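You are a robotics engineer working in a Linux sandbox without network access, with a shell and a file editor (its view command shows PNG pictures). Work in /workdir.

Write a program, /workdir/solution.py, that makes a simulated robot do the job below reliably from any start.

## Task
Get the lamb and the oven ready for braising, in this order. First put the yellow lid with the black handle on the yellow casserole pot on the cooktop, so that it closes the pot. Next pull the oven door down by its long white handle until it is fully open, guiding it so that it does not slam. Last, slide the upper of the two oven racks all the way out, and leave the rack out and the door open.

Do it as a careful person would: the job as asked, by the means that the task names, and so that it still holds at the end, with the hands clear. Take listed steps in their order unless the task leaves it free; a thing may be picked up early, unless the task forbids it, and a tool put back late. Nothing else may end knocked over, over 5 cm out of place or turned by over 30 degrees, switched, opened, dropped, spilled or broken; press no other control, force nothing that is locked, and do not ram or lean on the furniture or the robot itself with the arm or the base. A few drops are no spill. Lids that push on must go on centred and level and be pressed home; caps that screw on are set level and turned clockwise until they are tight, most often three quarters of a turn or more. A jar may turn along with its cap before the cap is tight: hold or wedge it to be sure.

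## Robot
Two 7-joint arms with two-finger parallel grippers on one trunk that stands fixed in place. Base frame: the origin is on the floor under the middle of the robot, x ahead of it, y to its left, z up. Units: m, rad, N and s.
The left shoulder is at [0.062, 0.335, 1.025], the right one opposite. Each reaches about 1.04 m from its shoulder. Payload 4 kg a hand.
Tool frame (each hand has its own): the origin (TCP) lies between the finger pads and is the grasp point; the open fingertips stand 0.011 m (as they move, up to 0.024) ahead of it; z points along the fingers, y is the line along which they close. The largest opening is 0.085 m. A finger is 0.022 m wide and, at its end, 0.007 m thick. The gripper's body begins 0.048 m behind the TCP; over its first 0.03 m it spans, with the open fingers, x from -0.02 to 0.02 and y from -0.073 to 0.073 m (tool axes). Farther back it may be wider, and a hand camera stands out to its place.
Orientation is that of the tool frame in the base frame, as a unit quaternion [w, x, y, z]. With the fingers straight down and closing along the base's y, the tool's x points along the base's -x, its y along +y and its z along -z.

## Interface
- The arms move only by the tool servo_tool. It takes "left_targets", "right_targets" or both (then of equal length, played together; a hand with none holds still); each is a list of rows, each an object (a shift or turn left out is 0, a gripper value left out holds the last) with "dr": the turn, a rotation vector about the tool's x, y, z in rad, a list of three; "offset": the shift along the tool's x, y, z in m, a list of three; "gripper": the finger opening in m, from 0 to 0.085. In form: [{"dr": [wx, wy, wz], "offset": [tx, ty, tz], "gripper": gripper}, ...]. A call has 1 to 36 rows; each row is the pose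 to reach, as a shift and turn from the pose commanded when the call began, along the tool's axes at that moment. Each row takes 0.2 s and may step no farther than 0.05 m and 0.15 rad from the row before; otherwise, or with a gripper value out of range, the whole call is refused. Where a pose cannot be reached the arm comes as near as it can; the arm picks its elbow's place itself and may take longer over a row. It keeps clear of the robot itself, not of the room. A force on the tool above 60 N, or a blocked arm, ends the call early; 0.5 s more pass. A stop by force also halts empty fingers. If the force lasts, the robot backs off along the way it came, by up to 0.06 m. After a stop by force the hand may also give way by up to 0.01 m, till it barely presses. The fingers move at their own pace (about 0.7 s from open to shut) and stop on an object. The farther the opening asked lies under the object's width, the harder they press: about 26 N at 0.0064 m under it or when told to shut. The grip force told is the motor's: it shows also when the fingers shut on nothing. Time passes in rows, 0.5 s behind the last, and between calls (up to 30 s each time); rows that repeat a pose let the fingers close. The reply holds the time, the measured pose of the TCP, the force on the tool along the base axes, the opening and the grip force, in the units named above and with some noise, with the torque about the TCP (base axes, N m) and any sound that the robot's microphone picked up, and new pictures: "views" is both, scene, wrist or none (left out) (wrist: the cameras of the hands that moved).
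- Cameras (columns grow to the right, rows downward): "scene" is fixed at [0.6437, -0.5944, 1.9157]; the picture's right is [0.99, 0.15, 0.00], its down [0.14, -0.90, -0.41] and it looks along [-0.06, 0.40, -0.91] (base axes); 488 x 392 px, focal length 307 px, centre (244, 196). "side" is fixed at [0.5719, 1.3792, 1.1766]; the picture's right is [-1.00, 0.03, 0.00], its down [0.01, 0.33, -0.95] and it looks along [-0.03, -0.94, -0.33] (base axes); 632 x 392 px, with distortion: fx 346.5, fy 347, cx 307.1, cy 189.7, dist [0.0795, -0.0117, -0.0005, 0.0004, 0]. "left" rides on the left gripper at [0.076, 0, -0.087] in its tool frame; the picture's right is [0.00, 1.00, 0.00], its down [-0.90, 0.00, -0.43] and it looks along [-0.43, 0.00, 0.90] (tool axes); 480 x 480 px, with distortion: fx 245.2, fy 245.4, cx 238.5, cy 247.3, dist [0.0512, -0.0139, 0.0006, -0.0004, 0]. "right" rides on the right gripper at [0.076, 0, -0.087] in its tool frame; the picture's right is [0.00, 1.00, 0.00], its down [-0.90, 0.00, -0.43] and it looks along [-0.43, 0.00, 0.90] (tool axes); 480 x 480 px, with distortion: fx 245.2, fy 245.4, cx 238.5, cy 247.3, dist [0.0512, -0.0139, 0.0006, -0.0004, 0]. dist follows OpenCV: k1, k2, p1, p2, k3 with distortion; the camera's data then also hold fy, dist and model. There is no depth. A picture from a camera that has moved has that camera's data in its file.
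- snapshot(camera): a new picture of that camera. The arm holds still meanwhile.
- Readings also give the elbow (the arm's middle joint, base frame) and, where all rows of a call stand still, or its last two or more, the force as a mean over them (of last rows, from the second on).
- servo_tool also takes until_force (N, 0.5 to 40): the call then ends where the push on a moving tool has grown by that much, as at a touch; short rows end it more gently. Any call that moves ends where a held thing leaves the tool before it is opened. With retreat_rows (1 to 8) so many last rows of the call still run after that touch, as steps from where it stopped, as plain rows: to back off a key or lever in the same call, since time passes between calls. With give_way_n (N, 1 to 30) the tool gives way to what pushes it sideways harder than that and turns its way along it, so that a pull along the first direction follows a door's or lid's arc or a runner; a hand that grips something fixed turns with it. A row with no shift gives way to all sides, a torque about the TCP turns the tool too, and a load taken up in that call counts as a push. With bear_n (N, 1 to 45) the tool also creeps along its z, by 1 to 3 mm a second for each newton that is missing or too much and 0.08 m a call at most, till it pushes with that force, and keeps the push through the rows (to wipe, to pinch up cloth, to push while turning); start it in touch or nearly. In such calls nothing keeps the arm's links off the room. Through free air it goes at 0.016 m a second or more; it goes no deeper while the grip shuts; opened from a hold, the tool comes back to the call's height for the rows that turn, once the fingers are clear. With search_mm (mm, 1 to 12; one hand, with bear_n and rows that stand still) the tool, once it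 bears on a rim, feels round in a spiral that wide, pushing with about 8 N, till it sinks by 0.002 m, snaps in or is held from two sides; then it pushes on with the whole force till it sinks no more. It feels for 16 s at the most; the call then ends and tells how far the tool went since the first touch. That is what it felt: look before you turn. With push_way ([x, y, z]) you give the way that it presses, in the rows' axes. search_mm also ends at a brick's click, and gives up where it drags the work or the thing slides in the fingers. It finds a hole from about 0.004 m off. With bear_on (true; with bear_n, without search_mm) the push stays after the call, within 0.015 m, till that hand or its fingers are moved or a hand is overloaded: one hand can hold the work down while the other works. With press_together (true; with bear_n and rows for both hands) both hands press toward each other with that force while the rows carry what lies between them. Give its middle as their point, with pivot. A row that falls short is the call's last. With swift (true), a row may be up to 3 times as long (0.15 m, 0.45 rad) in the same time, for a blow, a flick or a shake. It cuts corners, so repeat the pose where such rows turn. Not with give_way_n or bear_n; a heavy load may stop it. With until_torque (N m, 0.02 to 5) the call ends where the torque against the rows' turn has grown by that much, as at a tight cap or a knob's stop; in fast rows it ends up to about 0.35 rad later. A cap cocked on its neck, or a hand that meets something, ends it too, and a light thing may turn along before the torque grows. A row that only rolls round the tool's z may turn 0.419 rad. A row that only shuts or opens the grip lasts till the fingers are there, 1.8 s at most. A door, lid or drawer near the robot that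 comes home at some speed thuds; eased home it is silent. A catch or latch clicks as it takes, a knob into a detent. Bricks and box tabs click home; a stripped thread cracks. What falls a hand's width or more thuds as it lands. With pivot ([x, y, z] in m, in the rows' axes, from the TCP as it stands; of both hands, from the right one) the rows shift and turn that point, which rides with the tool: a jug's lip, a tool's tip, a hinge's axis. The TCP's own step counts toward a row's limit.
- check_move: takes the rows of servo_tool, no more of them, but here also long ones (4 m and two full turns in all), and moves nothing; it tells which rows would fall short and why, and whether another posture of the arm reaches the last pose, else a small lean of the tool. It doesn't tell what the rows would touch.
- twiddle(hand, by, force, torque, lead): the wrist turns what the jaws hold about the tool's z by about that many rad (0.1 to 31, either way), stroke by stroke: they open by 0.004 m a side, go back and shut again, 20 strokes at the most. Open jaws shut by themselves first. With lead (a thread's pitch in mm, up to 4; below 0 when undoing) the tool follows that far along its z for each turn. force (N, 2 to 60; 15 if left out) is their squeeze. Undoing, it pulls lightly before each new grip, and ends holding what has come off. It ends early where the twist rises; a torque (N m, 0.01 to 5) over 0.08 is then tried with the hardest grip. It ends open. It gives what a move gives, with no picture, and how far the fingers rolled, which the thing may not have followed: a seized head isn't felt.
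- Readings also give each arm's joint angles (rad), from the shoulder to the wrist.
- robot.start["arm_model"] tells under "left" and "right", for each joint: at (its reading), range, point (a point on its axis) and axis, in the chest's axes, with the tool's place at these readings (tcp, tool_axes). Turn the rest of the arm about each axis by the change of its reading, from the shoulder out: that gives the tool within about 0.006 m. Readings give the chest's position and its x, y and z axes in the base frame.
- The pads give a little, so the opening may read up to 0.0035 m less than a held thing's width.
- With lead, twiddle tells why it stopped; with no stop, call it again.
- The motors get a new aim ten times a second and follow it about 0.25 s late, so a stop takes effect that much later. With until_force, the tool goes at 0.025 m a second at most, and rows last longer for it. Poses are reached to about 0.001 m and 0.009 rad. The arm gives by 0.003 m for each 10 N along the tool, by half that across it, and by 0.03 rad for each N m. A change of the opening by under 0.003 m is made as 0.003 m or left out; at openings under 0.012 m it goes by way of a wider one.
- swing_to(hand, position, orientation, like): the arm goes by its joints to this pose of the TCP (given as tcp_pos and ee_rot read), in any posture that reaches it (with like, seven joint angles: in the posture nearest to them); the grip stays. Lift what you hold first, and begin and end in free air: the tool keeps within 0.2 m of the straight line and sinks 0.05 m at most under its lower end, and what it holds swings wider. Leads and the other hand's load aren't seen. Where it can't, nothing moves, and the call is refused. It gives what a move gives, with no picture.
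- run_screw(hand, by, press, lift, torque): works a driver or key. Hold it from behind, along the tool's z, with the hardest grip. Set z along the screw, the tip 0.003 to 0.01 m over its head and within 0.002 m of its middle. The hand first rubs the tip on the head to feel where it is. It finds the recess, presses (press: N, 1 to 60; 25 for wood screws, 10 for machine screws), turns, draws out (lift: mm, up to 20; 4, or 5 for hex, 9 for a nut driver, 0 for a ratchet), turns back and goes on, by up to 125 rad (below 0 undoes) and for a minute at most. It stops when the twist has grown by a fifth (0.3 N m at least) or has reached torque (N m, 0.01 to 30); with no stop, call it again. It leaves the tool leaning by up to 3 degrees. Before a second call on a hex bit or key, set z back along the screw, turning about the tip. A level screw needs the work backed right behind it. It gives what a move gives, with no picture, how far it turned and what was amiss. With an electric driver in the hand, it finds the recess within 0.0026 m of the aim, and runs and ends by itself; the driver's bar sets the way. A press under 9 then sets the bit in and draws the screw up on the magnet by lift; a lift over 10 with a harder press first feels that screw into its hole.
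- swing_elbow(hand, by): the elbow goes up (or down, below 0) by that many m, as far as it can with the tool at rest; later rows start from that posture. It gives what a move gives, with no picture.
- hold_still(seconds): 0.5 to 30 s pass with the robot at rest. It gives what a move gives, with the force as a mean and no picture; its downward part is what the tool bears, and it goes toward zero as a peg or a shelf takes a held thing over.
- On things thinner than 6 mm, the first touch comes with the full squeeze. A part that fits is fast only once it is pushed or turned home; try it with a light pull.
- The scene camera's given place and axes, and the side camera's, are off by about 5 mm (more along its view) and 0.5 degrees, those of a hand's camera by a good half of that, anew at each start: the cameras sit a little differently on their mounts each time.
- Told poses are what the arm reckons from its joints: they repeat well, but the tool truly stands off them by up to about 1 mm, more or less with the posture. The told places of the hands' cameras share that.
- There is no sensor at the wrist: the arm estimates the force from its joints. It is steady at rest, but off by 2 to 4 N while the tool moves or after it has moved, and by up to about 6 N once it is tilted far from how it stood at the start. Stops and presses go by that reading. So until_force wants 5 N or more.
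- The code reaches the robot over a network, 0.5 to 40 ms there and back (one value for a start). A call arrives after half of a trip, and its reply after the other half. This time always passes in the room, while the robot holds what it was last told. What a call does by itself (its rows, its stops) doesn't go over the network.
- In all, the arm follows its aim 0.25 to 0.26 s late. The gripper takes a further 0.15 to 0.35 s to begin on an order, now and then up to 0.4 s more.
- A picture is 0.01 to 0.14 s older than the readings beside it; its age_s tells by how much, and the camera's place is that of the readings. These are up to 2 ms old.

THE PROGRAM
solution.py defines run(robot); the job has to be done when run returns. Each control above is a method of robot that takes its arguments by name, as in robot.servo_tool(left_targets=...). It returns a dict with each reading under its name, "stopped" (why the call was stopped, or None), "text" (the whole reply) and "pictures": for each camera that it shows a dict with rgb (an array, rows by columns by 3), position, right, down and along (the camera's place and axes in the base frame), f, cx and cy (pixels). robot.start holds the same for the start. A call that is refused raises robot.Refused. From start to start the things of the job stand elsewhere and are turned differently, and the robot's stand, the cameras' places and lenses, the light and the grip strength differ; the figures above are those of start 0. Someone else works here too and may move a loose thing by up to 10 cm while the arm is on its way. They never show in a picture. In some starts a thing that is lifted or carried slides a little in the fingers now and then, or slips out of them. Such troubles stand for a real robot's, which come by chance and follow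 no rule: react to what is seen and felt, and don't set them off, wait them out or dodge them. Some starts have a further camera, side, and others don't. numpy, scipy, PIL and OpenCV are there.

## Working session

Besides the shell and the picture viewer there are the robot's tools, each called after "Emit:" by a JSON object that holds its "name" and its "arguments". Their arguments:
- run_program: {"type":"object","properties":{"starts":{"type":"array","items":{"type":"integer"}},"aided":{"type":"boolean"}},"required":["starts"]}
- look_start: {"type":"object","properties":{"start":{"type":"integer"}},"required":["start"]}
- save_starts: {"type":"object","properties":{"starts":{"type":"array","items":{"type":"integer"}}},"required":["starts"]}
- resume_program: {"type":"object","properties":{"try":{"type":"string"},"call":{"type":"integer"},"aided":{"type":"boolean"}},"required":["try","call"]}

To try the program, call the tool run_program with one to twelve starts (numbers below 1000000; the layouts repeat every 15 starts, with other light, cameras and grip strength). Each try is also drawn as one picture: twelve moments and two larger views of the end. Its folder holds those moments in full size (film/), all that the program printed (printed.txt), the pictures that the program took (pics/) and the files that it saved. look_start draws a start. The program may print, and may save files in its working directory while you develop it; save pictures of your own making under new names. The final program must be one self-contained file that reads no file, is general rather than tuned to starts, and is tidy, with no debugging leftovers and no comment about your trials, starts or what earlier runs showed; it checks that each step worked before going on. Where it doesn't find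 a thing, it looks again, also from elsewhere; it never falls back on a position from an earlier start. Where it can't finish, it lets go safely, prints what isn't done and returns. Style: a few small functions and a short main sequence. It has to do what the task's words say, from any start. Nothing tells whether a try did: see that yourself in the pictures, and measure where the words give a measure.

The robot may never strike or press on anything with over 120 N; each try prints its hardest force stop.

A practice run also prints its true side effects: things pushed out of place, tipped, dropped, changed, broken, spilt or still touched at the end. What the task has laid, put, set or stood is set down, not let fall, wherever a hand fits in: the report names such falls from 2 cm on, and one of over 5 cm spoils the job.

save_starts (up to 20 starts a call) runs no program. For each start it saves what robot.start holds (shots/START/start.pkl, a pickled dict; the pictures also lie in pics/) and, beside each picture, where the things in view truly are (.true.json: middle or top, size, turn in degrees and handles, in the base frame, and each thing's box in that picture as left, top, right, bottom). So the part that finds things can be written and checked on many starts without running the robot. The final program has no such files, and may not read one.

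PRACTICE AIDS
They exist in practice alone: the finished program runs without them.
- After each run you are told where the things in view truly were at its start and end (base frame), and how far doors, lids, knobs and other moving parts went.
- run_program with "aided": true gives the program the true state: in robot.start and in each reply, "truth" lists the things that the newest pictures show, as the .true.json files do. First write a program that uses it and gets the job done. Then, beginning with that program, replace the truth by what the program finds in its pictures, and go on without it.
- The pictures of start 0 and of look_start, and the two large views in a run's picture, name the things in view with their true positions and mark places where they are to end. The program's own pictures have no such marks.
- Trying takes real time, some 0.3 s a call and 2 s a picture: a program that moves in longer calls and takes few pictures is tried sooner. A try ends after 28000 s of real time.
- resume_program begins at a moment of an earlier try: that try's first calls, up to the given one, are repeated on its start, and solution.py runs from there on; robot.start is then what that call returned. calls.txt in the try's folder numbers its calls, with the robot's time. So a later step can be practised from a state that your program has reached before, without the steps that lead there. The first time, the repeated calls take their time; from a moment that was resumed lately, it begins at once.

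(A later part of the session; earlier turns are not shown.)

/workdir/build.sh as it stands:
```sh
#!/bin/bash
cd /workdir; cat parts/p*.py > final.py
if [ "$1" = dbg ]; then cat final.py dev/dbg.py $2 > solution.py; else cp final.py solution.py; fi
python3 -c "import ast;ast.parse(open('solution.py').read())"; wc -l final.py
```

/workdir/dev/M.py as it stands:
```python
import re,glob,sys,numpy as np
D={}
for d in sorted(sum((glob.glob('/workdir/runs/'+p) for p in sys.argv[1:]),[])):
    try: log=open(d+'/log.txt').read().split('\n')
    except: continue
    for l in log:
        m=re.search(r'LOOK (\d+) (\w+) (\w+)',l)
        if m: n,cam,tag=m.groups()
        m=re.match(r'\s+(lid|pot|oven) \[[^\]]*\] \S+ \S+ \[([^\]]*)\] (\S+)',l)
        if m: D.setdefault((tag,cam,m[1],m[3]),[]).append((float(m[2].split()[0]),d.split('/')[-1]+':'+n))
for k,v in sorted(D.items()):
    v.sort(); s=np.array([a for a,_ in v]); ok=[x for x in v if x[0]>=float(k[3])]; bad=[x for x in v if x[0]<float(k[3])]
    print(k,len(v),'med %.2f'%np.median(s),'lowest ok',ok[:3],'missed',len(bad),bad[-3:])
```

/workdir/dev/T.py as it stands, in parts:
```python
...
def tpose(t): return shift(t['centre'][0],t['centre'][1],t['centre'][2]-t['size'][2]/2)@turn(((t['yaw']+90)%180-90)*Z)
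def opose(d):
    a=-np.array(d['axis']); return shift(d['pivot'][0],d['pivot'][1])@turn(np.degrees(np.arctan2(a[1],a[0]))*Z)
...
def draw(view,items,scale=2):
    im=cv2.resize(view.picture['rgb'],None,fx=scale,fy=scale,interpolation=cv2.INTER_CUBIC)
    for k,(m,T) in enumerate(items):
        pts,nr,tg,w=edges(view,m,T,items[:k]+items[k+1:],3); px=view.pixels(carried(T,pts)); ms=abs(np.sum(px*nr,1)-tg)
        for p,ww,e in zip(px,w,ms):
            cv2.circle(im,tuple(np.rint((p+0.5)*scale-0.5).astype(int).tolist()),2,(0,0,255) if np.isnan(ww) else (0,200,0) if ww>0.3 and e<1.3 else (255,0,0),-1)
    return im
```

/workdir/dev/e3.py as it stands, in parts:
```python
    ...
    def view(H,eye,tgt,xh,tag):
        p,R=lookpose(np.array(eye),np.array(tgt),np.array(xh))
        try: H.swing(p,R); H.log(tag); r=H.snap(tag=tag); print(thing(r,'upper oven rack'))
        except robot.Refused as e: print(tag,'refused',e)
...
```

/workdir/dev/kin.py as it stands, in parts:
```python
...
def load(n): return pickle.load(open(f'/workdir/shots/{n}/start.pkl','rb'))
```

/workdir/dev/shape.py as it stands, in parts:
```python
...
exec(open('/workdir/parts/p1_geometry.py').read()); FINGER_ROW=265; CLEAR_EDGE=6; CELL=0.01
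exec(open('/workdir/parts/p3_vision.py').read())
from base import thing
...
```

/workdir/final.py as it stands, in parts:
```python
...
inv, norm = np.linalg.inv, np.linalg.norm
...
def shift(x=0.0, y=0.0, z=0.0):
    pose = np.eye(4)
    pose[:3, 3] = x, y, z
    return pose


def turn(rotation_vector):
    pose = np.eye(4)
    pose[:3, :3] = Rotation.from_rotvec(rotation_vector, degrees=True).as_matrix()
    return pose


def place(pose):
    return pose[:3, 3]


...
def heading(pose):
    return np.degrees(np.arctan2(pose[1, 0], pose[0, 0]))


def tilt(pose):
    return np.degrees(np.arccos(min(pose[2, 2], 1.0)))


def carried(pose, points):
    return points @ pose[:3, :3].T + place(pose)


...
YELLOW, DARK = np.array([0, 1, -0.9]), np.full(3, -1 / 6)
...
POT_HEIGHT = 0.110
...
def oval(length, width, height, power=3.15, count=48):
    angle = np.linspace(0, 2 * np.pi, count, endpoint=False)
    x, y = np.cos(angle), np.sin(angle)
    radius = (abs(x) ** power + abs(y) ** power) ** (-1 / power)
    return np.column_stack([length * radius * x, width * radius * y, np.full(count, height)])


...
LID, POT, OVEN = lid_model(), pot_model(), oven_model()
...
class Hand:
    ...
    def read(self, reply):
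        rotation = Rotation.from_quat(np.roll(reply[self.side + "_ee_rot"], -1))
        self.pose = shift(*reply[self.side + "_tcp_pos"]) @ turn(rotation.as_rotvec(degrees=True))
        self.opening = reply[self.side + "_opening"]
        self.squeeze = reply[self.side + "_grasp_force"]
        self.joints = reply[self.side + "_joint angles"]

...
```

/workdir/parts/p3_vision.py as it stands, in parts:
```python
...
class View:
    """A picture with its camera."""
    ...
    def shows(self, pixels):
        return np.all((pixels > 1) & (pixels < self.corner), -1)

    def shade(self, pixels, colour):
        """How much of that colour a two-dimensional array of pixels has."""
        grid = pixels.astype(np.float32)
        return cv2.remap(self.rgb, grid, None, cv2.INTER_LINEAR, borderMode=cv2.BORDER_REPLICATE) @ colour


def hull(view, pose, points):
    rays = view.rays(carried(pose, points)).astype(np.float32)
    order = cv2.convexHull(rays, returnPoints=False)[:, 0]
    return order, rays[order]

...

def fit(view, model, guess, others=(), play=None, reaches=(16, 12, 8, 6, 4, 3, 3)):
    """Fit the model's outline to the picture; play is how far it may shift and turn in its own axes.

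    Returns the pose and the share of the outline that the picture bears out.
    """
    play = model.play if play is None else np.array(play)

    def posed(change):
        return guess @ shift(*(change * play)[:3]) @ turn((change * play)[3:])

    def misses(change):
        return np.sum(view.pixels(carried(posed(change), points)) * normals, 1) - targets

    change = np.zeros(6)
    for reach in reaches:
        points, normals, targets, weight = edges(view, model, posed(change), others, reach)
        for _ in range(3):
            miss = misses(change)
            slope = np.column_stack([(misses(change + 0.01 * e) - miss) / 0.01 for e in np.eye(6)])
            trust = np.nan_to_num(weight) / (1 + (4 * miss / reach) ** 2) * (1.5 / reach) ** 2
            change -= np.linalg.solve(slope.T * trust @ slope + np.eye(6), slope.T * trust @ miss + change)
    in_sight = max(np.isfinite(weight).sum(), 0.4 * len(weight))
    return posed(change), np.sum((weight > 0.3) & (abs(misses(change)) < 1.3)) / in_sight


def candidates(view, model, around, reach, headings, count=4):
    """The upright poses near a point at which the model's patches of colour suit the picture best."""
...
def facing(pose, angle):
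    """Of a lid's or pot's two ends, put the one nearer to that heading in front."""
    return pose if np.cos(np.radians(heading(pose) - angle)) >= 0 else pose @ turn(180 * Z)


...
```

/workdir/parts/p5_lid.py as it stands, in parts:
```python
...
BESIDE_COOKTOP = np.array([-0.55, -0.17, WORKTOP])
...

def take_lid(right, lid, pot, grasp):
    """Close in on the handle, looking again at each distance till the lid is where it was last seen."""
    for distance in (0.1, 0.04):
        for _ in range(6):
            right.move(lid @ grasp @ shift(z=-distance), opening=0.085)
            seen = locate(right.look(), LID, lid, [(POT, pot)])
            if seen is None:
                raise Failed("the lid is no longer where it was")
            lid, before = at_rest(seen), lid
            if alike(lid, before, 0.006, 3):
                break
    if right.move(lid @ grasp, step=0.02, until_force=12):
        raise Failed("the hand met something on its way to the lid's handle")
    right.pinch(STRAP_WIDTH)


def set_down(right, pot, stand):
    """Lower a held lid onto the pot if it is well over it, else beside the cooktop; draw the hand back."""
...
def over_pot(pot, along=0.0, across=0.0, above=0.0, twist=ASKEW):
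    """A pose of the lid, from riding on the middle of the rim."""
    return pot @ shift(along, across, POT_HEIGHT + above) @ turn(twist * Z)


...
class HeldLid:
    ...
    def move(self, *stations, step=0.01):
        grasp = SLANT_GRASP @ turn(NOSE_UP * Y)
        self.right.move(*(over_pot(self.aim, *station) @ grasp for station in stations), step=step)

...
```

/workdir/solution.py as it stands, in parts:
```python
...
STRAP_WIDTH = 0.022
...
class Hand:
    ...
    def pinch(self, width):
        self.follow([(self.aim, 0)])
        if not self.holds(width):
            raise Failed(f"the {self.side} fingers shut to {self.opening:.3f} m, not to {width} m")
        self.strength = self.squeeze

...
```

```bash
cd /workdir; python3 - <<'E'
p='parts/p3_vision.py'; s=open(p).read()
def rep(a,b):
    global s
    assert s.count(a)==1,a
    s=s.replace(a,b)
rep('''        return cv2.remap(self.rgb, grid, None, cv2.INTER_LINEAR, borderMode=cv2.BORDER_REPLICATE) @ colour

''','''        return cv2.remap(self.rgb, grid, None, cv2.INTER_LINEAR, borderMode=cv2.BORDER_REPLICATE) @ colour

    def colours(self, points):
        pixels = self.pixels(points)
        return self.shade(pixels[None], np.eye(3))[0, self.shows(pixels)]

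''')
rep('''def fit(view, model, guess,''','''def hollow(view, lid):
    """Whether the middle is far darker than the yellow round it: then it is the open pot, not a lid."""
    middle, dome = (view.colours(carried(lid, points)) for points in (oval(0.09, 0.055, 0.035), LID.parts[0].points))
    yellowest = dome[np.argsort(dome @ YELLOW)[-40:]]
    return middle.size > 0 and dome.size > 0 and np.median(middle.mean(1)) < 0.68 * yellowest.mean()


def fit(view, model, guess,''')
rep('''    in_sight = max(''','''    if model is LID and hollow(view, posed(change)):
        return posed(change), 0
    in_sight = max(''')
open(p,'w').write(s)
E
cat > /tmp/t11.py <<'E'
exec(open('/workdir/dev/T.py').read())
exec(open('/workdir/parts/p5_lid.py').read())
from multiprocessing import Pool
def named(s,n):
    t=[t for t in s if t['name']==n]; return t[0] if t else None
def job(st):
    r=pickle.load(open(f'/workdir/shots/{st}/start.pkl','rb')); tj=json.load(open(glob.glob(f'/workdir/shots/{st}/pics/*scene.true.json')[0])); tj=tj['things'] if isinstance(tj,dict) else tj
    if not named(tj,'casserole lid') or not named(tj,'casserole pot'): return st,'n/a',0,0
    pot=facing(tpose(named(tj,'casserole pot')),0); L0=tpose(named(tj,'casserole lid')); oven=opose(named(tj,'oven door'))
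    stand=shift(*carried(oven,BESIDE_COOKTOP)); view=View(r['pictures']['scene'],False)
    leaning=[over_pot(pot, along, across, -0.045) @ turn(-28 * Y) for along in (-0.25, -0.21, -0.17, -0.135) for across in (0, 0.04)]
    guesses=[g for h in (0,POT_HEIGHT/2,POT_HEIGHT) for g in candidates(view,LID,place(stand)+h*Z,0.5,np.arange(0,180,10),2)]
    R=[fit(view,LID,g,[(POT,pot)]) for g in [over_pot(pot,twist=0),*leaning,*guesses]]
    t=[s for T,s in R if norm(place(T)[:2]-place(L0)[:2])<0.04]; f=[s for T,s in R if norm(place(T)[:2]-place(L0)[:2])>=0.04]
    return st,'',max(t,default=0),max(f,default=0)
if __name__=='__main__':
    with Pool(2) as P: R=P.map(job,range(75))
    R=[r for r in R if not r[1]]; print(len(R),'true low',sorted((round(r[2],2),r[0]) for r in R)[:8],'false high',sorted(((round(r[3],2),r[0]) for r in R),reverse=True)[:8])
E
time OMP_NUM_THREADS=1 OPENBLAS_NUM_THREADS=1 python3 /tmp/t11.py
```

```text
75 true low [(np.float64(0.81), 20), (np.float64(0.85), 64), (np.float64(0.89), 69), (np.float64(0.9), 50), (np.float64(0.95), 5), (np.float64(0.95), 6), (np.float64(0.97), 2), (np.float64(0.97), 17)] false high [(np.float64(0.8), 69), (np.float64(0.66), 64), (np.float64(0.65), 1), (np.float64(0.64), 14), (np.float64(0.62), 67), (np.float64(0.62), 26), (np.float64(0.61), 31), (np.float64(0.6), 24)]
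real	0m45.688s
user	1m23.815s
sys	0m1.321s
```

```bash
cd /workdir; cat >> /tmp/t11.py <<'E'
E
python3 - <<'E'
s=open('/tmp/t11.py').read()
s=s[:s.index('    t=[s for T,s in R')]+'''    T,sh=max(((T,s) for T,s in R if norm(place(T)[:2]-place(L0)[:2])>=0.04),key=lambda r:r[1])
    np.set_printoptions(precision=3); print(st,sh,place(T),heading(T),tilt(T),place(L0),place(pot))
    im=draw(view,[(LID,T)],3); c=(view.pixels(place(T)[None])[0]*3).astype(int); c=np.clip(c,200,np.array(im.shape[1::-1])-200)
    return im[c[1]-200:c[1]+200,c[0]-200:c[0]+200]
cv2.imwrite('/tmp/v.png',np.hstack([job(s) for s in (69,64,1,14)])[...,::-1])
'''
open('/tmp/t12.py','w').write(s)
E
python3 /tmp/t12.py
```

```text
69 0.7966101694915254 [ 0.444 -0.414  0.954] 48.35340017192859 6.143457833718546 [ 0.447 -0.454  0.915] [ 0.958 -0.344  0.915]
64 0.6612903225806451 [ 0.485 -0.298  1.018] 72.86363033675521 9.174130270232167 [ 0.506 -0.341  0.915] [ 0.922 -0.38   0.915]
1 0.6515151515151515 [ 0.319 -0.4    1.003] 33.021399532182606 8.019908701939862 [ 0.302 -0.441  0.915] [ 0.958 -0.345  0.915]
14 0.64 [ 0.505 -0.345  0.998] 60.564873121859385 8.242030498071372 [ 0.491 -0.386  0.915] [ 0.922 -0.38   0.915]
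```

View /tmp/v.png

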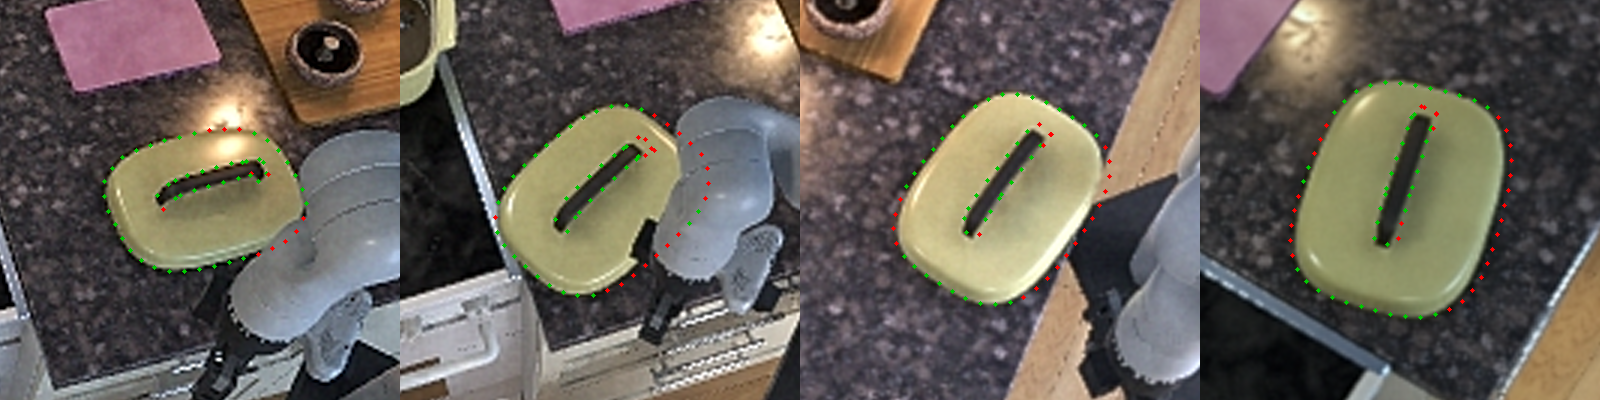

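```bash
cd /workdir; python3 - <<'E'
p='parts/p5_lid.py'; s=open(p).read()
def rep(a,b):
    global s
    assert s.count(a)==1,a
    s=s.replace(a,b)
rep('''    right.pinch(STRAP_WIDTH)

''','''    right.pinch(STRAP_WIDTH)
    return lid

''')
rep('''    take_lid(right, lid, pot, grasp)
    right.move(shift(z=0.025)''','''    lid = take_lid(right, lid, pot, grasp)
    right.move(shift(z=0.025)''')
open(p,'w').write(s)
E
./build.sh dbg; grep -c "lid = take_lid" solution.py
```

```text
822 final.py
1
```

Emit:
{"name": "run_program", "arguments": {"starts": [35,37,38,39,40,41,42,43,44,45,46,48], "aided": true}}

```text
start 35: the program ran to its end; ended at 176 s after 86 calls; force stops 0; side effects: none; picture: runs/056_start35/film.png
truly, at the start (base frame, m): casserole lid middle [0.454, -0.287, 0.952], turned 55.0 degrees; casserole pot middle [0.922, -0.38, 0.97], turned -150.0 degrees; oven door middle [0.834, 0.057, 0.516], turned to -0.0 degrees (shut 0.0, open 88.0); front right burner knob middle [0.597, -0.144, 0.848], turned to 0.0 degrees (shut 0.0, open 190.0)
truly, at the end (base frame, m): casserole lid middle [0.922, -0.378, 1.058], turned 29.0 degrees; casserole pot middle [0.922, -0.38, 0.97], turned -150.0 degrees; oven door middle [0.628, 0.263, 0.263], turned to 88.0 degrees (shut 0.0, open 88.0); upper oven rack middle [0.84, 0.051, 0.596], slid to 0.27 (shut 0.0, open 0.27); oven dial middle [0.816, 0.075, 0.848], turned to 0.0 degrees (shut 0.0, open 240.0); back right burner knob middle [0.667, -0.073, 0.848], turned to 0.0 degrees (shut 0.0, open 190.0); front right burner knob middle [0.597, -0.144, 0.848], turned to 0.0 degrees (shut 0.0, open 190.0); pink cutting board middle [0.637, -0.707, 0.922], turned -135.0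 degrees; back left burner knob middle [0.964, 0.224, 0.848], turned to 0.0 degrees (shut 0.0, open 190.0)
truly, parts that move: oven door turns from 0 (shut) to 88 (open) degrees: -0 at the start, -0 to 88 on the way, 88 at the end; front right burner knob turns from 0 (shut) to 190 (open) degrees: 0 at the start, 0 to 0 on the way, 0 at the end; oven dial turns from 0 (shut) to 240 (open) degrees: 0 at the start, 0 to 0 on the way, 0 at the end; back left burner knob turns from 0 (shut) to 190 (open) degrees: 0 at the start, 0 to 0 on the way, 0 at the end; back right burner knob turns from 0 (shut) to 190 (open) degrees: 0 at the start, 0 to 0 on the way, 0 at the end; front left burner knob turns from 0 (shut) to 190 (open) degrees: 0 at the start, 0 to 0 on the way, 0 at the end; top kitchen unit drawer slides from 0 (shut) to 635 (open) mm: 0 at the start, 0 to 0 on the way, 0 at the end; second kitchen unit drawer slides from 0 (shut) to 635 (open) mm: 0 at the start, 0 to 0 on the way, 0 at the end
Starting over with the lid: the lid is no longer where it was
Done: the pot is closed, the door is open and the upper rack is out.

start 37: the program ran to its end; ended at 212 s after 108 calls; force stops 0; side effects: none; picture: runs/056_start37/film.png
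truly, at the start (base frame, m): casserole lid middle [0.425, -0.368, 0.952], turned 48.0 degrees; casserole pot middle [0.958, -0.345, 0.97], turned -150.0 degrees; oven door middle [0.869, 0.092, 0.516], turned to -0.0 degrees (shut 0.0, open 88.0); front right burner knob middle [0.632, -0.109, 0.848], turned to 0.0 degrees (shut 0.0, open 190.0)
truly, at the end (base frame, m): casserole lid middle [0.96, -0.331, 1.058], turned 31.0 degrees; casserole pot middle [0.959, -0.331, 0.97], turned -150.0 degrees; oven door middle [0.663, 0.298, 0.263], turned to 88.0 degrees (shut 0.0, open 88.0); upper oven rack middle [0.875, 0.087, 0.596], slid to 0.27 (shut 0.0, open 0.27); oven dial middle [0.851, 0.111, 0.848], turned to 0.0 degrees (shut 0.0, open 240.0); back right burner knob middle [0.703, -0.038, 0.848], turned to 0.0 degrees (shut 0.0, open 190.0); front right burner knob middle [0.632, -0.109, 0.848], turned to 0.0 degrees (shut 0.0, open 190.0); pink cutting board middle [0.672, -0.672, 0.922], turned -135.0 degrees; back left burner knob middle [1.0, 0.259, 0.848], turned to 0.0 degrees (shut 0.0, open 190.0)
truly, parts that move: oven door turns from 0 (shut) to 88 (open) degrees: -0 at the start, -0 to 88 on the way, 88 at the end; front right burner knob turns from 0 (shut) to 190 (open) degrees: 0 at the start, 0 to 0 on the way, 0 at the end; oven dial turns from 0 (shut) to 240 (open) degrees: 0 at the start, 0 to 0 on the way, 0 at the end; back right burner knob turns from 0 (shut) to 190 (open) degrees: 0 at the start, 0 to 0 on the way, 0 at the end; back left burner knob turns from 0 (shut) to 190 (open) degrees: 0 at the start, 0 to 0 on the way, 0 at the end; front left burner knob turns from 0 (shut) to 190 (open) degrees: 0 at the start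, 0 to 0 on the way, 0 at the end; top kitchen unit drawer slides from 0 (shut) to 635 (open) mm: 0 at the start, 0 to 0 on the way, 0 at the end; second kitchen unit drawer slides from 0 (shut) to 635 (open) mm: 0 at the start, 0 to 0 on the way, 0 at the end
Done: the pot is closed, the door is open and the upper rack is out.

start 38: the program ran to its end; ended at 180 s after 79 calls; force stops 0; side effects: none; picture: runs/056_start38/film.png
truly, at the start (base frame, m): casserole lid middle [0.388, -0.37, 0.952], turned 134.0 degrees; casserole pot middle [0.958, -0.345, 0.97], turned -150.0 degrees; oven door middle [0.869, 0.092, 0.516], turned to -0.0 degrees (shut 0.0, open 88.0); front right burner knob middle [0.632, -0.109, 0.848], turned to 0.0 degrees (shut 0.0, open 190.0)
truly, at the end (base frame, m): casserole lid middle [0.959, -0.345, 1.058], turned -150.0 degrees; casserole pot middle [0.958, -0.345, 0.97], turned -150.0 degrees; oven door middle [0.663, 0.298, 0.263], turned to 88.0 degrees (shut 0.0, open 88.0); upper oven rack middle [0.875, 0.087, 0.596], slid to 0.27 (shut 0.0, open 0.27); oven dial middle [0.851, 0.111, 0.848], turned to 0.0 degrees (shut 0.0, open 240.0); back right burner knob middle [0.703, -0.038, 0.848], turned to 0.0 degrees (shut 0.0, open 190.0); front right burner knob middle [0.632, -0.109, 0.848], turned to 0.0 degrees (shut 0.0, open 190.0); pink cutting board middle [0.672, -0.672, 0.922], turned -135.0 degrees; back left burner knob middle [1.0, 0.259, 0.848], turned to 0.0 degrees (shut 0.0, open 190.0)
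truly, parts that move: oven door turns from 0 (shut) to 88 (open) degrees: -0 at the start, -0 to 88 on the way, 88 at the end; front right burner knob turns from 0 (shut) to 190 (open) degrees: 0 at the start, 0 to 0 on the way, 0 at the end; oven dial turns from 0 (shut) to 240 (open) degrees: 0 at the start, 0 to 0 on the way, 0 at the end; back left burner knob turns from 0 (shut) to 190 (open) degrees: 0 at the start, 0 to 0 on the way, 0 at the end; back right burner knob turns from 0 (shut) to 190 (open) degrees: 0 at the start, 0 to 0 on the way, 0 at the end; front left burner knob turns from 0 (shut) to 190 (open) degrees: 0 at the start, 0 to 0 on the way, 0 at the end; top kitchen unit drawer slides from 0 (shut) to 635 (open) mm: 0 at the start, 0 to 0 on the way, 0 at the end; second kitchen unit drawer slides from 0 (shut) to 635 (open) mm: 0 at the start, 0 to 0 on the way, 0 at the end
Done: the pot is closed, the door is open and the upper rack is out.

start 39: the program ran to its end; ended at 174 s after 82 calls; force stops 0; side effects: none; picture: runs/056_start39/film.png
truly, at the start (base frame, m): casserole lid middle [0.447, -0.454, 0.952], turned 46.0 degrees; casserole pot middle [0.958, -0.345, 0.97], turned -150.0 degrees; oven door middle [0.869, 0.092, 0.516], turned to -0.0 degrees (shut 0.0, open 88.0); front right burner knob middle [0.632, -0.109, 0.848], turned to 0.0 degrees (shut 0.0, open 190.0)
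truly, at the end (base frame, m): casserole lid middle [0.957, -0.342, 1.058], turned 30.0 degrees; casserole pot middle [0.957, -0.344, 0.97], turned -150.0 degrees; oven door middle [0.663, 0.298, 0.263], turned to 88.0 degrees (shut 0.0, open 88.0); upper oven rack middle [0.875, 0.087, 0.596], slid to 0.27 (shut 0.0, open 0.27); oven dial middle [0.851, 0.111, 0.848], turned to 0.0 degrees (shut 0.0, open 240.0); back right burner knob middle [0.703, -0.038, 0.848], turned to 0.0 degrees (shut 0.0, open 190.0); front right burner knob middle [0.632, -0.109, 0.848], turned to 0.0 degrees (shut 0.0, open 190.0); pink cutting board middle [0.672, -0.672, 0.922], turned -135.0 degrees; back left burner knob middle [1.0, 0.259, 0.848], turned to 0.0 degrees (shut 0.0, open 190.0)
truly, parts that move: oven door turns from 0 (shut) to 88 (open) degrees: -0 at the start, -0 to 88 on the way, 88 at the end; front right burner knob turns from 0 (shut) to 190 (open) degrees: 0 at the start, 0 to 0 on the way, 0 at the end; oven dial turns from 0 (shut) to 240 (open) degrees: 0 at the start, 0 to 0 on the way, 0 at the end; back right burner knob turns from 0 (shut) to 190 (open) degrees: 0 at the start, 0 to 0 on the way, 0 at the end; back left burner knob turns from 0 (shut) to 190 (open) degrees: 0 at the start, 0 to 0 on the way, 0 at the end; front left burner knob turns from 0 (shut) to 190 (open) degrees: 0 at the start, 0 to 0 on the way, 0 at the end; top kitchen unit drawer slides from 0 (shut) to 635 (open) mm: 0 at the start, 0 to 0 on the way, 0 at the end; second kitchen unit drawer slides from 0 (shut) to 635 (open) mm: 0 at the start, 0 to 0 on the way, 0 at the end
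Done: the pot is closed, the door is open and the upper rack is out.

start 40: the program ran to its end; ended at 178 s after 78 calls; force stops 0; side effects: none; picture: runs/056_start40/film.png
truly, at the start (base frame, m): casserole lid middle [0.434, -0.378, 0.952], turned 116.0 degrees; casserole pot middle [0.922, -0.38, 0.97], turned -150.0 degrees; oven door middle [0.834, 0.057, 0.516], turned to -0.0 degrees (shut 0.0, open 88.0); front right burner knob middle [0.597, -0.144, 0.848], turned to 0.0 degrees (shut 0.0, open 190.0)
truly, at the end (base frame, m): casserole lid middle [0.923, -0.378, 1.058], turned -151.0 degrees; casserole pot middle [0.922, -0.38, 0.97], turned -150.0 degrees; oven door middle [0.628, 0.262, 0.263], turned to 88.0 degrees (shut 0.0, open 88.0); upper oven rack middle [0.84, 0.051, 0.596], slid to 0.27 (shut 0.0, open 0.27); oven dial middle [0.816, 0.075, 0.848], turned to 0.0 degrees (shut 0.0, open 240.0); back right burner knob middle [0.667, -0.073, 0.848], turned to 0.0 degrees (shut 0.0, open 190.0); front right burner knob middle [0.597, -0.144, 0.848], turned to 0.0 degrees (shut 0.0, open 190.0); pink cutting board middle [0.636, -0.707, 0.922], turned -135.0 degrees; back left burner knob middle [0.964, 0.224, 0.848], turned to 0.0 degrees (shut 0.0, open 190.0)
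truly, parts that move: oven door turns from 0 (shut) to 88 (open) degrees: -0 at the start, -0 to 88 on the way, 88 at the end; front right burner knob turns from 0 (shut) to 190 (open) degrees: 0 at the start, 0 to 0 on the way, 0 at the end; oven dial turns from 0 (shut) to 240 (open) degrees: 0 at the start, 0 to 0 on the way, 0 at the end; back left burner knob turns from 0 (shut) to 190 (open) degrees: 0 at the start, 0 to 0 on the way, 0 at the end; back right burner knob turns from 0 (shut) to 190 (open) degrees: 0 at the start, 0 to 0 on the way, 0 at the end; front left burner knob turns from 0 (shut) to 190 (open) degrees: 0 at the start, 0 to 0 on the way, 0 at the end; top kitchen unit drawer slides from 0 (shut) to 635 (open) mm: 0 at the start, 0 to 0 on the way, 0 at the end; second kitchen unit drawer slides from 0 (shut) to 635 (open) mm: 0 at the start, 0 to 0 on the way, 0 at the end
Done: the pot is closed, the door is open and the upper rack is out.

start 41: the program ran to its end; ended at 174 s after 78 calls; force stops 0; side effects: none; picture: runs/056_start41/film.png
truly, at the start (base frame, m): casserole lid middle [0.458, -0.363, 0.952], turned -66.0 degrees; casserole pot middle [0.958, -0.344, 0.97], turned -150.0 degrees; oven door middle [0.869, 0.092, 0.516], turned to -0.0 degrees (shut 0.0, open 88.0)
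truly, at the end (base frame, m): casserole lid middle [0.958, -0.346, 1.058], turned 30.0 degrees; casserole pot middle [0.958, -0.344, 0.97], turned -150.0 degrees; oven door middle [0.663, 0.298, 0.263], turned to 88.0 degrees (shut 0.0, open 88.0); upper oven rack middle [0.875, 0.087, 0.596], slid to 0.27 (shut 0.0, open 0.27); oven dial middle [0.851, 0.111, 0.848], turned to 0.0 degrees (shut 0.0, open 240.0); back right burner knob middle [0.703, -0.038, 0.848], turned to 0.0 degrees (shut 0.0, open 190.0); front right burner knob middle [0.632, -0.108, 0.848], turned to 0.0 degrees (shut 0.0, open 190.0); pink cutting board middle [0.672, -0.672, 0.922], turned -135.0 degrees; back left burner knob middle [1.0, 0.259, 0.848], turned to 0.0 degrees (shut 0.0, open 190.0)
truly, parts that move: oven door turns from 0 (shut) to 88 (open) degrees: -0 at the start, -0 to 88 on the way, 88 at the end; oven dial turns from 0 (shut) to 240 (open) degrees: 0 at the start, 0 to 0 on the way, 0 at the end; back right burner knob turns from 0 (shut) to 190 (open) degrees: 0 at the start, 0 to 0 on the way, 0 at the end; back left burner knob turns from 0 (shut) to 190 (open) degrees: 0 at the start, 0 to 0 on the way, 0 at the end; front right burner knob turns from 0 (shut) to 190 (open) degrees: 0 at the start, 0 to 0 on the way, 0 at the end; front left burner knob turns from 0 (shut) to 190 (open) degrees: 0 at the start, 0 to 0 on the way, 0 at the end; top kitchen unit drawer slides from 0 (shut) to 635 (open) mm: 0 at the start, 0 to 0 on the way, 0 at the end; second kitchen unit drawer slides from 0 (shut) to 635 (open) mm: 0 at the start, 0 to 0 on the way, 0 at the end
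Done: the pot is closed, the door is open and the upper rack is out.

start 42: the program ran to its end; ended at 175 s after 78 calls; force stops 0; side effects: none; picture: runs/056_start42/film.png
truly, at the start (base frame, m): casserole lid middle [0.443, -0.431, 0.952], turned 135.0 degrees; casserole pot middle [0.958, -0.345, 0.97], turned -150.0 degrees; oven door middle [0.869, 0.092, 0.516], turned to -0.0 degrees (shut 0.0, open 88.0); front right burner knob middle [0.632, -0.109, 0.848], turned to 0.0 degrees (shut 0.0, open 190.0)
truly, at the end (base frame, m): casserole lid middle [0.957, -0.344, 1.058], turned -149.0 degrees; casserole pot middle [0.958, -0.344, 0.97], turned -150.0 degrees; oven door middle [0.663, 0.298, 0.263], turned to 88.0 degrees (shut 0.0, open 88.0); upper oven rack middle [0.875, 0.087, 0.596], slid to 0.27 (shut 0.0, open 0.27); oven dial middle [0.851, 0.111, 0.848], turned to 0.0 degrees (shut 0.0, open 240.0); back right burner knob middle [0.703, -0.038, 0.848], turned to 0.0 degrees (shut 0.0, open 190.0); front right burner knob middle [0.632, -0.109, 0.848], turned to 0.0 degrees (shut 0.0, open 190.0); pink cutting board middle [0.672, -0.672, 0.922], turned -135.0 degrees; back left burner knob middle [1.0, 0.259, 0.848], turned to 0.0 degrees (shut 0.0, open 190.0)
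truly, parts that move: oven door turns from 0 (shut) to 88 (open) degrees: -0 at the start, -0 to 88 on the way, 88 at the end; front right burner knob turns from 0 (shut) to 190 (open) degrees: 0 at the start, 0 to 0 on the way, 0 at the end; oven dial turns from 0 (shut) to 240 (open) degrees: 0 at the start, 0 to 0 on the way, 0 at the end; back right burner knob turns from 0 (shut) to 190 (open) degrees: 0 at the start, 0 to 0 on the way, 0 at the end; back left burner knob turns from 0 (shut) to 190 (open) degrees: 0 at the start, 0 to 0 on the way, 0 at the end; front left burner knob turns from 0 (shut) to 190 (open) degrees: 0 at the start, 0 to 0 on the way, 0 at the end; top kitchen unit drawer slides from 0 (shut) to 635 (open) mm: 0 at the start, 0 to 0 on the way, 0 at the end; second kitchen unit drawer slides from 0 (shut) to 635 (open) mm: 0 at the start, 0 to 0 on the way, 0 at the end
Done: the pot is closed, the door is open and the upper rack is out.

start 43: the program ran to its end; ended at 173 s after 78 calls; force stops 0; side effects: none; picture: runs/056_start43/film.png
truly, at the start (base frame, m): casserole lid middle [0.561, -0.337, 0.952], turned -138.0 degrees; casserole pot middle [0.958, -0.345, 0.97], turned -150.0 degrees; oven door middle [0.869, 0.092, 0.516], turned to -0.0 degrees (shut 0.0, open 88.0); front right burner knob middle [0.632, -0.109, 0.848], turned to 0.0 degrees (shut 0.0, open 190.0)
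truly, at the end (base frame, m): casserole lid middle [0.959, -0.346, 1.058], turned -149.0 degrees; casserole pot middle [0.958, -0.345, 0.97], turned -150.0 degrees; oven door middle [0.663, 0.298, 0.263], turned to 88.0 degrees (shut 0.0, open 88.0); upper oven rack middle [0.875, 0.087, 0.596], slid to 0.27 (shut 0.0, open 0.27); oven dial middle [0.851, 0.111, 0.848], turned to 0.0 degrees (shut 0.0, open 240.0); back right burner knob middle [0.703, -0.038, 0.848], turned to 0.0 degrees (shut 0.0, open 190.0); front right burner knob middle [0.632, -0.109, 0.848], turned to 0.0 degrees (shut 0.0, open 190.0); pink cutting board middle [0.672, -0.672, 0.922], turned -135.0 degrees; back left burner knob middle [1.0, 0.259, 0.848], turned to 0.0 degrees (shut 0.0, open 190.0)
truly, parts that move: oven door turns from 0 (shut) to 88 (open) degrees: -0 at the start, -0 to 88 on the way, 88 at the end; front right burner knob turns from 0 (shut) to 190 (open) degrees: 0 at the start, 0 to 0 on the way, 0 at the end; oven dial turns from 0 (shut) to 240 (open) degrees: 0 at the start, 0 to 0 on the way, 0 at the end; back right burner knob turns from 0 (shut) to 190 (open) degrees: 0 at the start, 0 to 0 on the way, 0 at the end; back left burner knob turns from 0 (shut) to 190 (open) degrees: 0 at the start, 0 to 0 on the way, 0 at the end; front left burner knob turns from 0 (shut) to 190 (open) degrees: 0 at the start, 0 to 0 on the way, 0 at the end; top kitchen unit drawer slides from 0 (shut) to 635 (open) mm: 0 at the start, 0 to 0 on the way, 0 at the end; second kitchen unit drawer slides from 0 (shut) to 635 (open) mm: 0 at the start, 0 to 0 on the way, 0 at the end
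Done: the pot is closed, the door is open and the upper rack is out.

start 44: the program ran to its end; ended at 187 s after 91 calls; force stops 0; side effects: none; picture: runs/056_start44/film.png
truly, at the start (base frame, m): casserole lid middle [0.491, -0.386, 0.952], turned -120.0 degrees; casserole pot middle [0.922, -0.38, 0.97], turned -150.0 degrees; oven door middle [0.834, 0.057, 0.516], turned to -0.0 degrees (shut 0.0, open 88.0); front right burner knob middle [0.597, -0.144, 0.848], turned to 0.0 degrees (shut 0.0, open 190.0)
truly, at the end (base frame, m): casserole lid middle [0.923, -0.38, 1.058], turned -150.0 degrees; casserole pot middle [0.922, -0.38, 0.97], turned -150.0 degrees; oven door middle [0.628, 0.262, 0.263], turned to 88.0 degrees (shut 0.0, open 88.0); upper oven rack middle [0.84, 0.051, 0.596], slid to 0.27 (shut 0.0, open 0.27); oven dial middle [0.816, 0.075, 0.848], turned to 0.0 degrees (shut 0.0, open 240.0); back right burner knob middle [0.667, -0.073, 0.848], turned to 0.0 degrees (shut 0.0, open 190.0); front right burner knob middle [0.597, -0.144, 0.848], turned to 0.0 degrees (shut 0.0, open 190.0); pink cutting board middle [0.636, -0.707, 0.922], turned -135.0 degrees; back left burner knob middle [0.964, 0.224, 0.848], turned to 0.0 degrees (shut 0.0, open 190.0)
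truly, parts that move: oven door turns from 0 (shut) to 88 (open) degrees: -0 at the start, -0 to 88 on the way, 88 at the end; front right burner knob turns from 0 (shut) to 190 (open) degrees: 0 at the start, 0 to 0 on the way, 0 at the end; oven dial turns from 0 (shut) to 240 (open) degrees: 0 at the start, 0 to 0 on the way, 0 at the end; back left burner knob turns from 0 (shut) to 190 (open) degrees: 0 at the start, 0 to 0 on the way, 0 at the end; back right burner knob turns from 0 (shut) to 190 (open) degrees: 0 at the start, 0 to 0 on the way, 0 at the end; front left burner knob turns from 0 (shut) to 190 (open) degrees: 0 at the start, 0 to 0 on the way, 0 at the end; top kitchen unit drawer slides from 0 (shut) to 635 (open) mm: 0 at the start, 0 to 0 on the way, 0 at the end; second kitchen unit drawer slides from 0 (shut) to 635 (open) mm: 0 at the start, 0 to 0 on the way, 0 at the end
Starting over with the lid: stopped in row 5 (right hand): the held thing left the tool; the commanded pose is now the measured one
Done: the pot is closed, the door is open and the upper rack is out.

start 45: the program ran to its end; ended at 167 s after 80 calls; force stops 0; side effects: none; picture: runs/056_start45/film.png
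truly, at the start (base frame, m): casserole lid middle [0.435, -0.354, 0.952], turned 27.0 degrees; casserole pot middle [0.922, -0.38, 0.97], turned -150.0 degrees; oven door middle [0.834, 0.057, 0.516], turned to -0.0 degrees (shut 0.0, open 88.0); front right burner knob middle [0.597, -0.144, 0.848], turned to 0.0 degrees (shut 0.0, open 190.0)
truly, at the end (base frame, m): casserole lid middle [0.923, -0.381, 1.058], turned 30.0 degrees; casserole pot middle [0.922, -0.38, 0.97], turned -150.0 degrees; oven door middle [0.628, 0.263, 0.263], turned to 88.0 degrees (shut 0.0, open 88.0); upper oven rack middle [0.84, 0.051, 0.596], slid to 0.27 (shut 0.0, open 0.27); oven dial middle [0.816, 0.075, 0.848], turned to 0.0 degrees (shut 0.0, open 240.0); back right burner knob middle [0.667, -0.073, 0.848], turned to 0.0 degrees (shut 0.0, open 190.0); front right burner knob middle [0.597, -0.144, 0.848], turned to 0.0 degrees (shut 0.0, open 190.0); pink cutting board middle [0.637, -0.707, 0.922], turned -135.0 degrees; back left burner knob middle [0.964, 0.224, 0.848], turned to 0.0 degrees (shut 0.0, open 190.0)
truly, parts that move: oven door turns from 0 (shut) to 88 (open) degrees: -0 at the start, -0 to 88 on the way, 88 at the end; front right burner knob turns from 0 (shut) to 190 (open) degrees: 0 at the start, 0 to 0 on the way, 0 at the end; oven dial turns from 0 (shut) to 240 (open) degrees: 0 at the start, 0 to 0 on the way, 0 at the end; back right burner knob turns from 0 (shut) to 190 (open) degrees: 0 at the start, 0 to 0 on the way, 0 at the end; back left burner knob turns from 0 (shut) to 190 (open) degrees: 0 at the start, 0 to 0 on the way, 0 at the end; front left burner knob turns from 0 (shut) to 190 (open) degrees: 0 at the start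, 0 to 0 on the way, 0 at the end; top kitchen unit drawer slides from 0 (shut) to 635 (open) mm: 0 at the start, 0 to 0 on the way, 0 at the end; second kitchen unit drawer slides from 0 (shut) to 635 (open) mm: 0 at the start, 0 to 0 on the way, 0 at the end
Done: the pot is closed, the door is open and the upper rack is out.

start 46: the program ran to its end; ended at 180 s after 79 calls; force stops 0; side effects: none; picture: runs/056_start46/film.png
truly, at the start (base frame, m): casserole lid middle [0.302, -0.44, 0.952], turned 33.0 degrees; casserole pot middle [0.958, -0.344, 0.97], turned -150.0 degrees; oven door middle [0.869, 0.092, 0.516], turned to -0.0 degrees (shut 0.0, open 88.0); front right burner knob middle [0.632, -0.108, 0.848], turned to 0.0 degrees (shut 0.0, open 190.0)
truly, at the end (base frame, m): casserole lid middle [0.956, -0.342, 1.058], turned 30.0 degrees; casserole pot middle [0.958, -0.344, 0.97], turned -150.0 degrees; oven door middle [0.663, 0.298, 0.263], turned to 88.0 degrees (shut 0.0, open 88.0); upper oven rack middle [0.875, 0.087, 0.596], slid to 0.27 (shut 0.0, open 0.27); oven dial middle [0.851, 0.111, 0.848], turned to 0.0 degrees (shut 0.0, open 240.0); back right burner knob middle [0.703, -0.038, 0.848], turned to 0.0 degrees (shut 0.0, open 190.0); front right burner knob middle [0.632, -0.108, 0.848], turned to 0.0 degrees (shut 0.0, open 190.0); pink cutting board middle [0.672, -0.672, 0.922], turned -135.0 degrees; back left burner knob middle [1.0, 0.259, 0.848], turned to 0.0 degrees (shut 0.0, open 190.0)
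truly, parts that move: oven door turns from 0 (shut) to 88 (open) degrees: -0 at the start, -0 to 88 on the way, 88 at the end; front right burner knob turns from 0 (shut) to 190 (open) degrees: 0 at the start, 0 to 0 on the way, 0 at the end; oven dial turns from 0 (shut) to 240 (open) degrees: 0 at the start, 0 to 0 on the way, 0 at the end; back right burner knob turns from 0 (shut) to 190 (open) degrees: 0 at the start, 0 to 0 on the way, 0 at the end; back left burner knob turns from 0 (shut) to 190 (open) degrees: 0 at the start, 0 to 0 on the way, 0 at the end; front left burner knob turns from 0 (shut) to 190 (open) degrees: 0 at the start, 0 to 0 on the way, 0 at the end; top kitchen unit drawer slides from 0 (shut) to 635 (open) mm: 0 at the start, 0 to 0 on the way, 0 at the end; second kitchen unit drawer slides from 0 (shut) to 635 (open) mm: 0 at the start, 0 to 0 on the way, 0 at the end
Done: the pot is closed, the door is open and the upper rack is out.

start 48: the program ran to its end; ended at 169 s after 76 calls; force stops 0; side effects: none; picture: runs/056_start48/film.png
truly, at the start (base frame, m): casserole lid middle [0.488, -0.479, 0.952], turned -161.0 degrees; casserole pot middle [0.922, -0.38, 0.97], turned -150.0 degrees; oven door middle [0.834, 0.057, 0.516], turned to -0.0 degrees (shut 0.0, open 88.0); front right burner knob middle [0.597, -0.144, 0.848], turned to 0.0 degrees (shut 0.0, open 190.0)
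truly, at the end (base frame, m): casserole lid middle [0.921, -0.38, 1.058], turned -150.0 degrees; casserole pot middle [0.922, -0.38, 0.97], turned -150.0 degrees; oven door middle [0.628, 0.263, 0.263], turned to 88.0 degrees (shut 0.0, open 88.0); upper oven rack middle [0.84, 0.051, 0.596], slid to 0.27 (shut 0.0, open 0.27); oven dial middle [0.816, 0.075, 0.848], turned to 0.0 degrees (shut 0.0, open 240.0); back right burner knob middle [0.667, -0.073, 0.848], turned to 0.0 degrees (shut 0.0, open 190.0); front right burner knob middle [0.597, -0.144, 0.848], turned to 0.0 degrees (shut 0.0, open 190.0); pink cutting board middle [0.637, -0.707, 0.922], turned -135.0 degrees; back left burner knob middle [0.964, 0.224, 0.848], turned to 0.0 degrees (shut 0.0, open 190.0)
truly, parts that move: oven door turns from 0 (shut) to 88 (open) degrees: -0 at the start, -0 to 88 on the way, 88 at the end; front right burner knob turns from 0 (shut) to 190 (open) degrees: 0 at the start, 0 to 0 on the way, 0 at the end; oven dial turns from 0 (shut) to 240 (open) degrees: 0 at the start, 0 to 0 on the way, 0 at the end; back right burner knob turns from 0 (shut) to 190 (open) degrees: 0 at the start, 0 to 0 on the way, 0 at the end; back left burner knob turns from 0 (shut) to 190 (open) degrees: 0 at the start, 0 to 0 on the way, 0 at the end; front left burner knob turns from 0 (shut) to 190 (open) degrees: 0 at the start, 0 to 0 on the way, 0 at the end; top kitchen unit drawer slides from 0 (shut) to 635 (open) mm: 0 at the start, 0 to 0 on the way, 0 at the end; second kitchen unit drawer slides from 0 (shut) to 635 (open) mm: 0 at the start, 0 to 0 on the way, 0 at the end
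Done: the pot is closed, the door is open and the upper rack is out.
```

```bash
cd /workdir; python3 dev/G.py '056*'; python3 dev/M.py '056*' | cut -c1-220; grep -h "sound" runs/056*/log.txt | cut -c1-40,150-260 | head
```

```text
056_start35 pot0 |S x-24 z29 g36 (-345,124 p0 T0 x-25 z30) (-187,-1 p-2 T2) lF1 (-28,-4 p-0 T0) lF1 eF2 True
056_start37 pot14 |S x-20 z29 g29 (-346,124 p-4 T5 x-23 z30) (-184,-10 p-7 T7) lF0 (-28,-4 p-0 T0) lF-2 eF-1 (-2,-8 p0 T2) eF1 (-3,-9 p0 T2) eF5 (-4,-8 p0 T2) eF6 False |P x-25 z33 g28 (-3,-13 p0 T2) eF1 (-3,-8 p-0 T2) eF2 (-3,-9 p-0 T2) eF5 True
056_start38 pot0 |S x-22 z28 g23 (-343,127 p-2 T3 x-24 z30) (-186,-2 p-4 T4) lF3 (-27,-3 p-0 T0) lF0 eF-1 (0,-5 p-0 T1) eF2 True
056_start39 pot1 |S x-24 z27 g27 (-354,124 p-0 T1 x-24 z28) (-185,0 p-3 T3) lF-0 (-27,-2 p-0 T0) lF-3 eF0 (0,0 p-0 T1) eF4 True
056_start40 pot0 |S x-23 z28 g39 (-352,123 p-1 T1 x-23 z29) (-188,-4 p-4 T4) lF-0 (-27,-6 p-1 T0) lF-3 eF-2 (0,-2 p-1 T1) eF-0 True
056_start41 pot0 |S x-22 z28 g40 (-337,135 p-1 T1 x-24 z28) (-190,-10 p-2 T2) lF-4 (-29,-0 p0 T0) lF-3 eF-6 (-2,-4 p0 T1) eF1 True
056_start42 pot1 |S x-22 z29 g44 (-347,123 p-0 T1 x-23 z30) (-189,-5 p-4 T4) lF1 (-30,-3 p-0 T0) lF-1 eF2 (-0,-3 p-1 T1) eF2 True
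056_start43 pot0 |S x-24 z28 g40 (-338,130 p-1 T1 x-23 z28) (-189,-6 p-3 T3) lF-2 (-27,2 p0 T0) lF-4 eF-3 (-3,-4 p-0 T1) eF0 True
056_start44 pot0 |S x-23 z28 g25 DROP |S x-20 z28 g25 (-339,131 p-5 T5 x-22 z36) (-183,-7 p-7 T7) lF-3 (-27,-1 p-0 T0) lF-4 eF-2 (-0,-2 p-0 T1) eF-0 True
056_start45 pot0 |S x-10 z31 g36 |S x-25 z28 g36 (-341,129 p0 T0 x-25 z28) (-189,-7 p-2 T2) lF-3 (-28,-3 p-0 T0) lF-4 eF-6 True
056_start46 pot0 |S x-22 z28 g30 (-347,133 p-4 T4 x-23 z30) (-185,-2 p-5 T5) lF-5 (-29,-4 p-0 T0) lF-4 eF-4 (-1,-2 p0 T1) eF-3 True
056_start48 pot0 |S x-22 z28 g39 (-344,126 p-2 T2 x-22 z29) (-187,-4 p-5 T5) lF-1 (-30,-4 p-0 T0) lF0 eF1 True
('advance_lid', 'left', 'lid', '0.3') 13 med 0.53 lowest ok [(0.46, '056_start35:15'), (0.48, '056_start46:12'), (0.49, '056_start41:11')] missed 0 []
('advance_lid', 'left', 'pot', '0.5') 13 med 0.84 lowest ok [(0.81, '056_start43:11'), (0.82, '056_start42:11'), (0.82, '056_start48:11')] missed 0 []
('close_pot', 'left', 'lid', '0.3') 39 med 0.91 lowest ok [(0.42, '056_start43:4'), (0.58, '056_start48:4'), (0.73, '056_start41:16')] missed 11 [(0.14, '056_start42:4'), (0.2, '056_start39:4'), (0.22, '056_start44:4')]
('close_pot', 'left', 'pot', '0.5') 39 med 0.85 lowest ok [(0.79, '056_start42:4'), (0.81, '056_start43:4'), (0.81, '056_start43:8')] missed 0 []
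('find_lid', 'right', 'lid', '0.65') 39 med 0.95 lowest ok [(0.83, '056_start37:28'), (0.88, '056_start41:15'), (0.89, '056_start43:15')] missed 3 [(0.17, '056_start38:3'), (0.22, '056_start46:3'), (0.61, '056_start37:19
('find_lid', 'scene', 'lid', '0.65') 3 med 0.99 lowest ok [(0.75, '056_start37:20'), (0.99, '056_start38:4'), (1.0, '056_start46:4')] missed 0 []
('find_oven', 'left', 'oven', '0.65') 24 med 1.00 lowest ok [(0.99, '056_start43:0'), (0.99, '056_start46:0'), (0.99, '056_start48:0')] missed 0 []
('find_pot', 'left', 'pot', '0.65') 12 med 0.88 lowest ok [(0.86, '056_start45:2'), (0.87, '056_start46:2'), (0.88, '056_start38:2')] missed 0 []
('lay_on', 'left', 'lid', '0.3') 12 med 0.78 lowest ok [(0.74, '056_start40:12'), (0.77, '056_start35:16'), (0.77, '056_start38:13')] missed 0 []
('lay_on', 'left', 'pot', '0.5') 12 med 0.84 lowest ok [(0.81, '056_start42:12'), (0.82, '056_start43:12'), (0.82, '056_start46:13')] missed 0 []
('seat', 'left', 'lid', '0.3') 13 med 0.70 lowest ok [(0.49, '056_start43:14'), (0.64, '056_start37:27'), (0.65, '056_start37:16')] missed 0 []
('seat', 'left', 'pot', '0.5') 13 med 0.88 lowest ok [(0.85, '056_start39:16'), (0.86, '056_start37:17'), (0.86, '056_start37:18')] missed 0 []
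('slide_on', 'left', 'lid', '0.3') 12 med 0.71 lowest ok [(0.61, '056_start43:13'), (0.69, '056_start38:14'), (0.69, '056_start45:15')] missed 0 []
('slide_on', 'left', 'pot', '0.5') 12 med 0.88 lowest ok [(0.8, '056_start48:13'), (0.84, '056_start35:17'), (0.84, '056_start44:17')] missed 0 []
('take_lid', 'right', 'lid', '0.5') 61 med 0.95 lowest ok [(0.8, '056_start45:7'), (0.81, '056_start37:22'), (0.86, '056_start35:9')] missed 1 [(0.34, '056_start35:6')]
```

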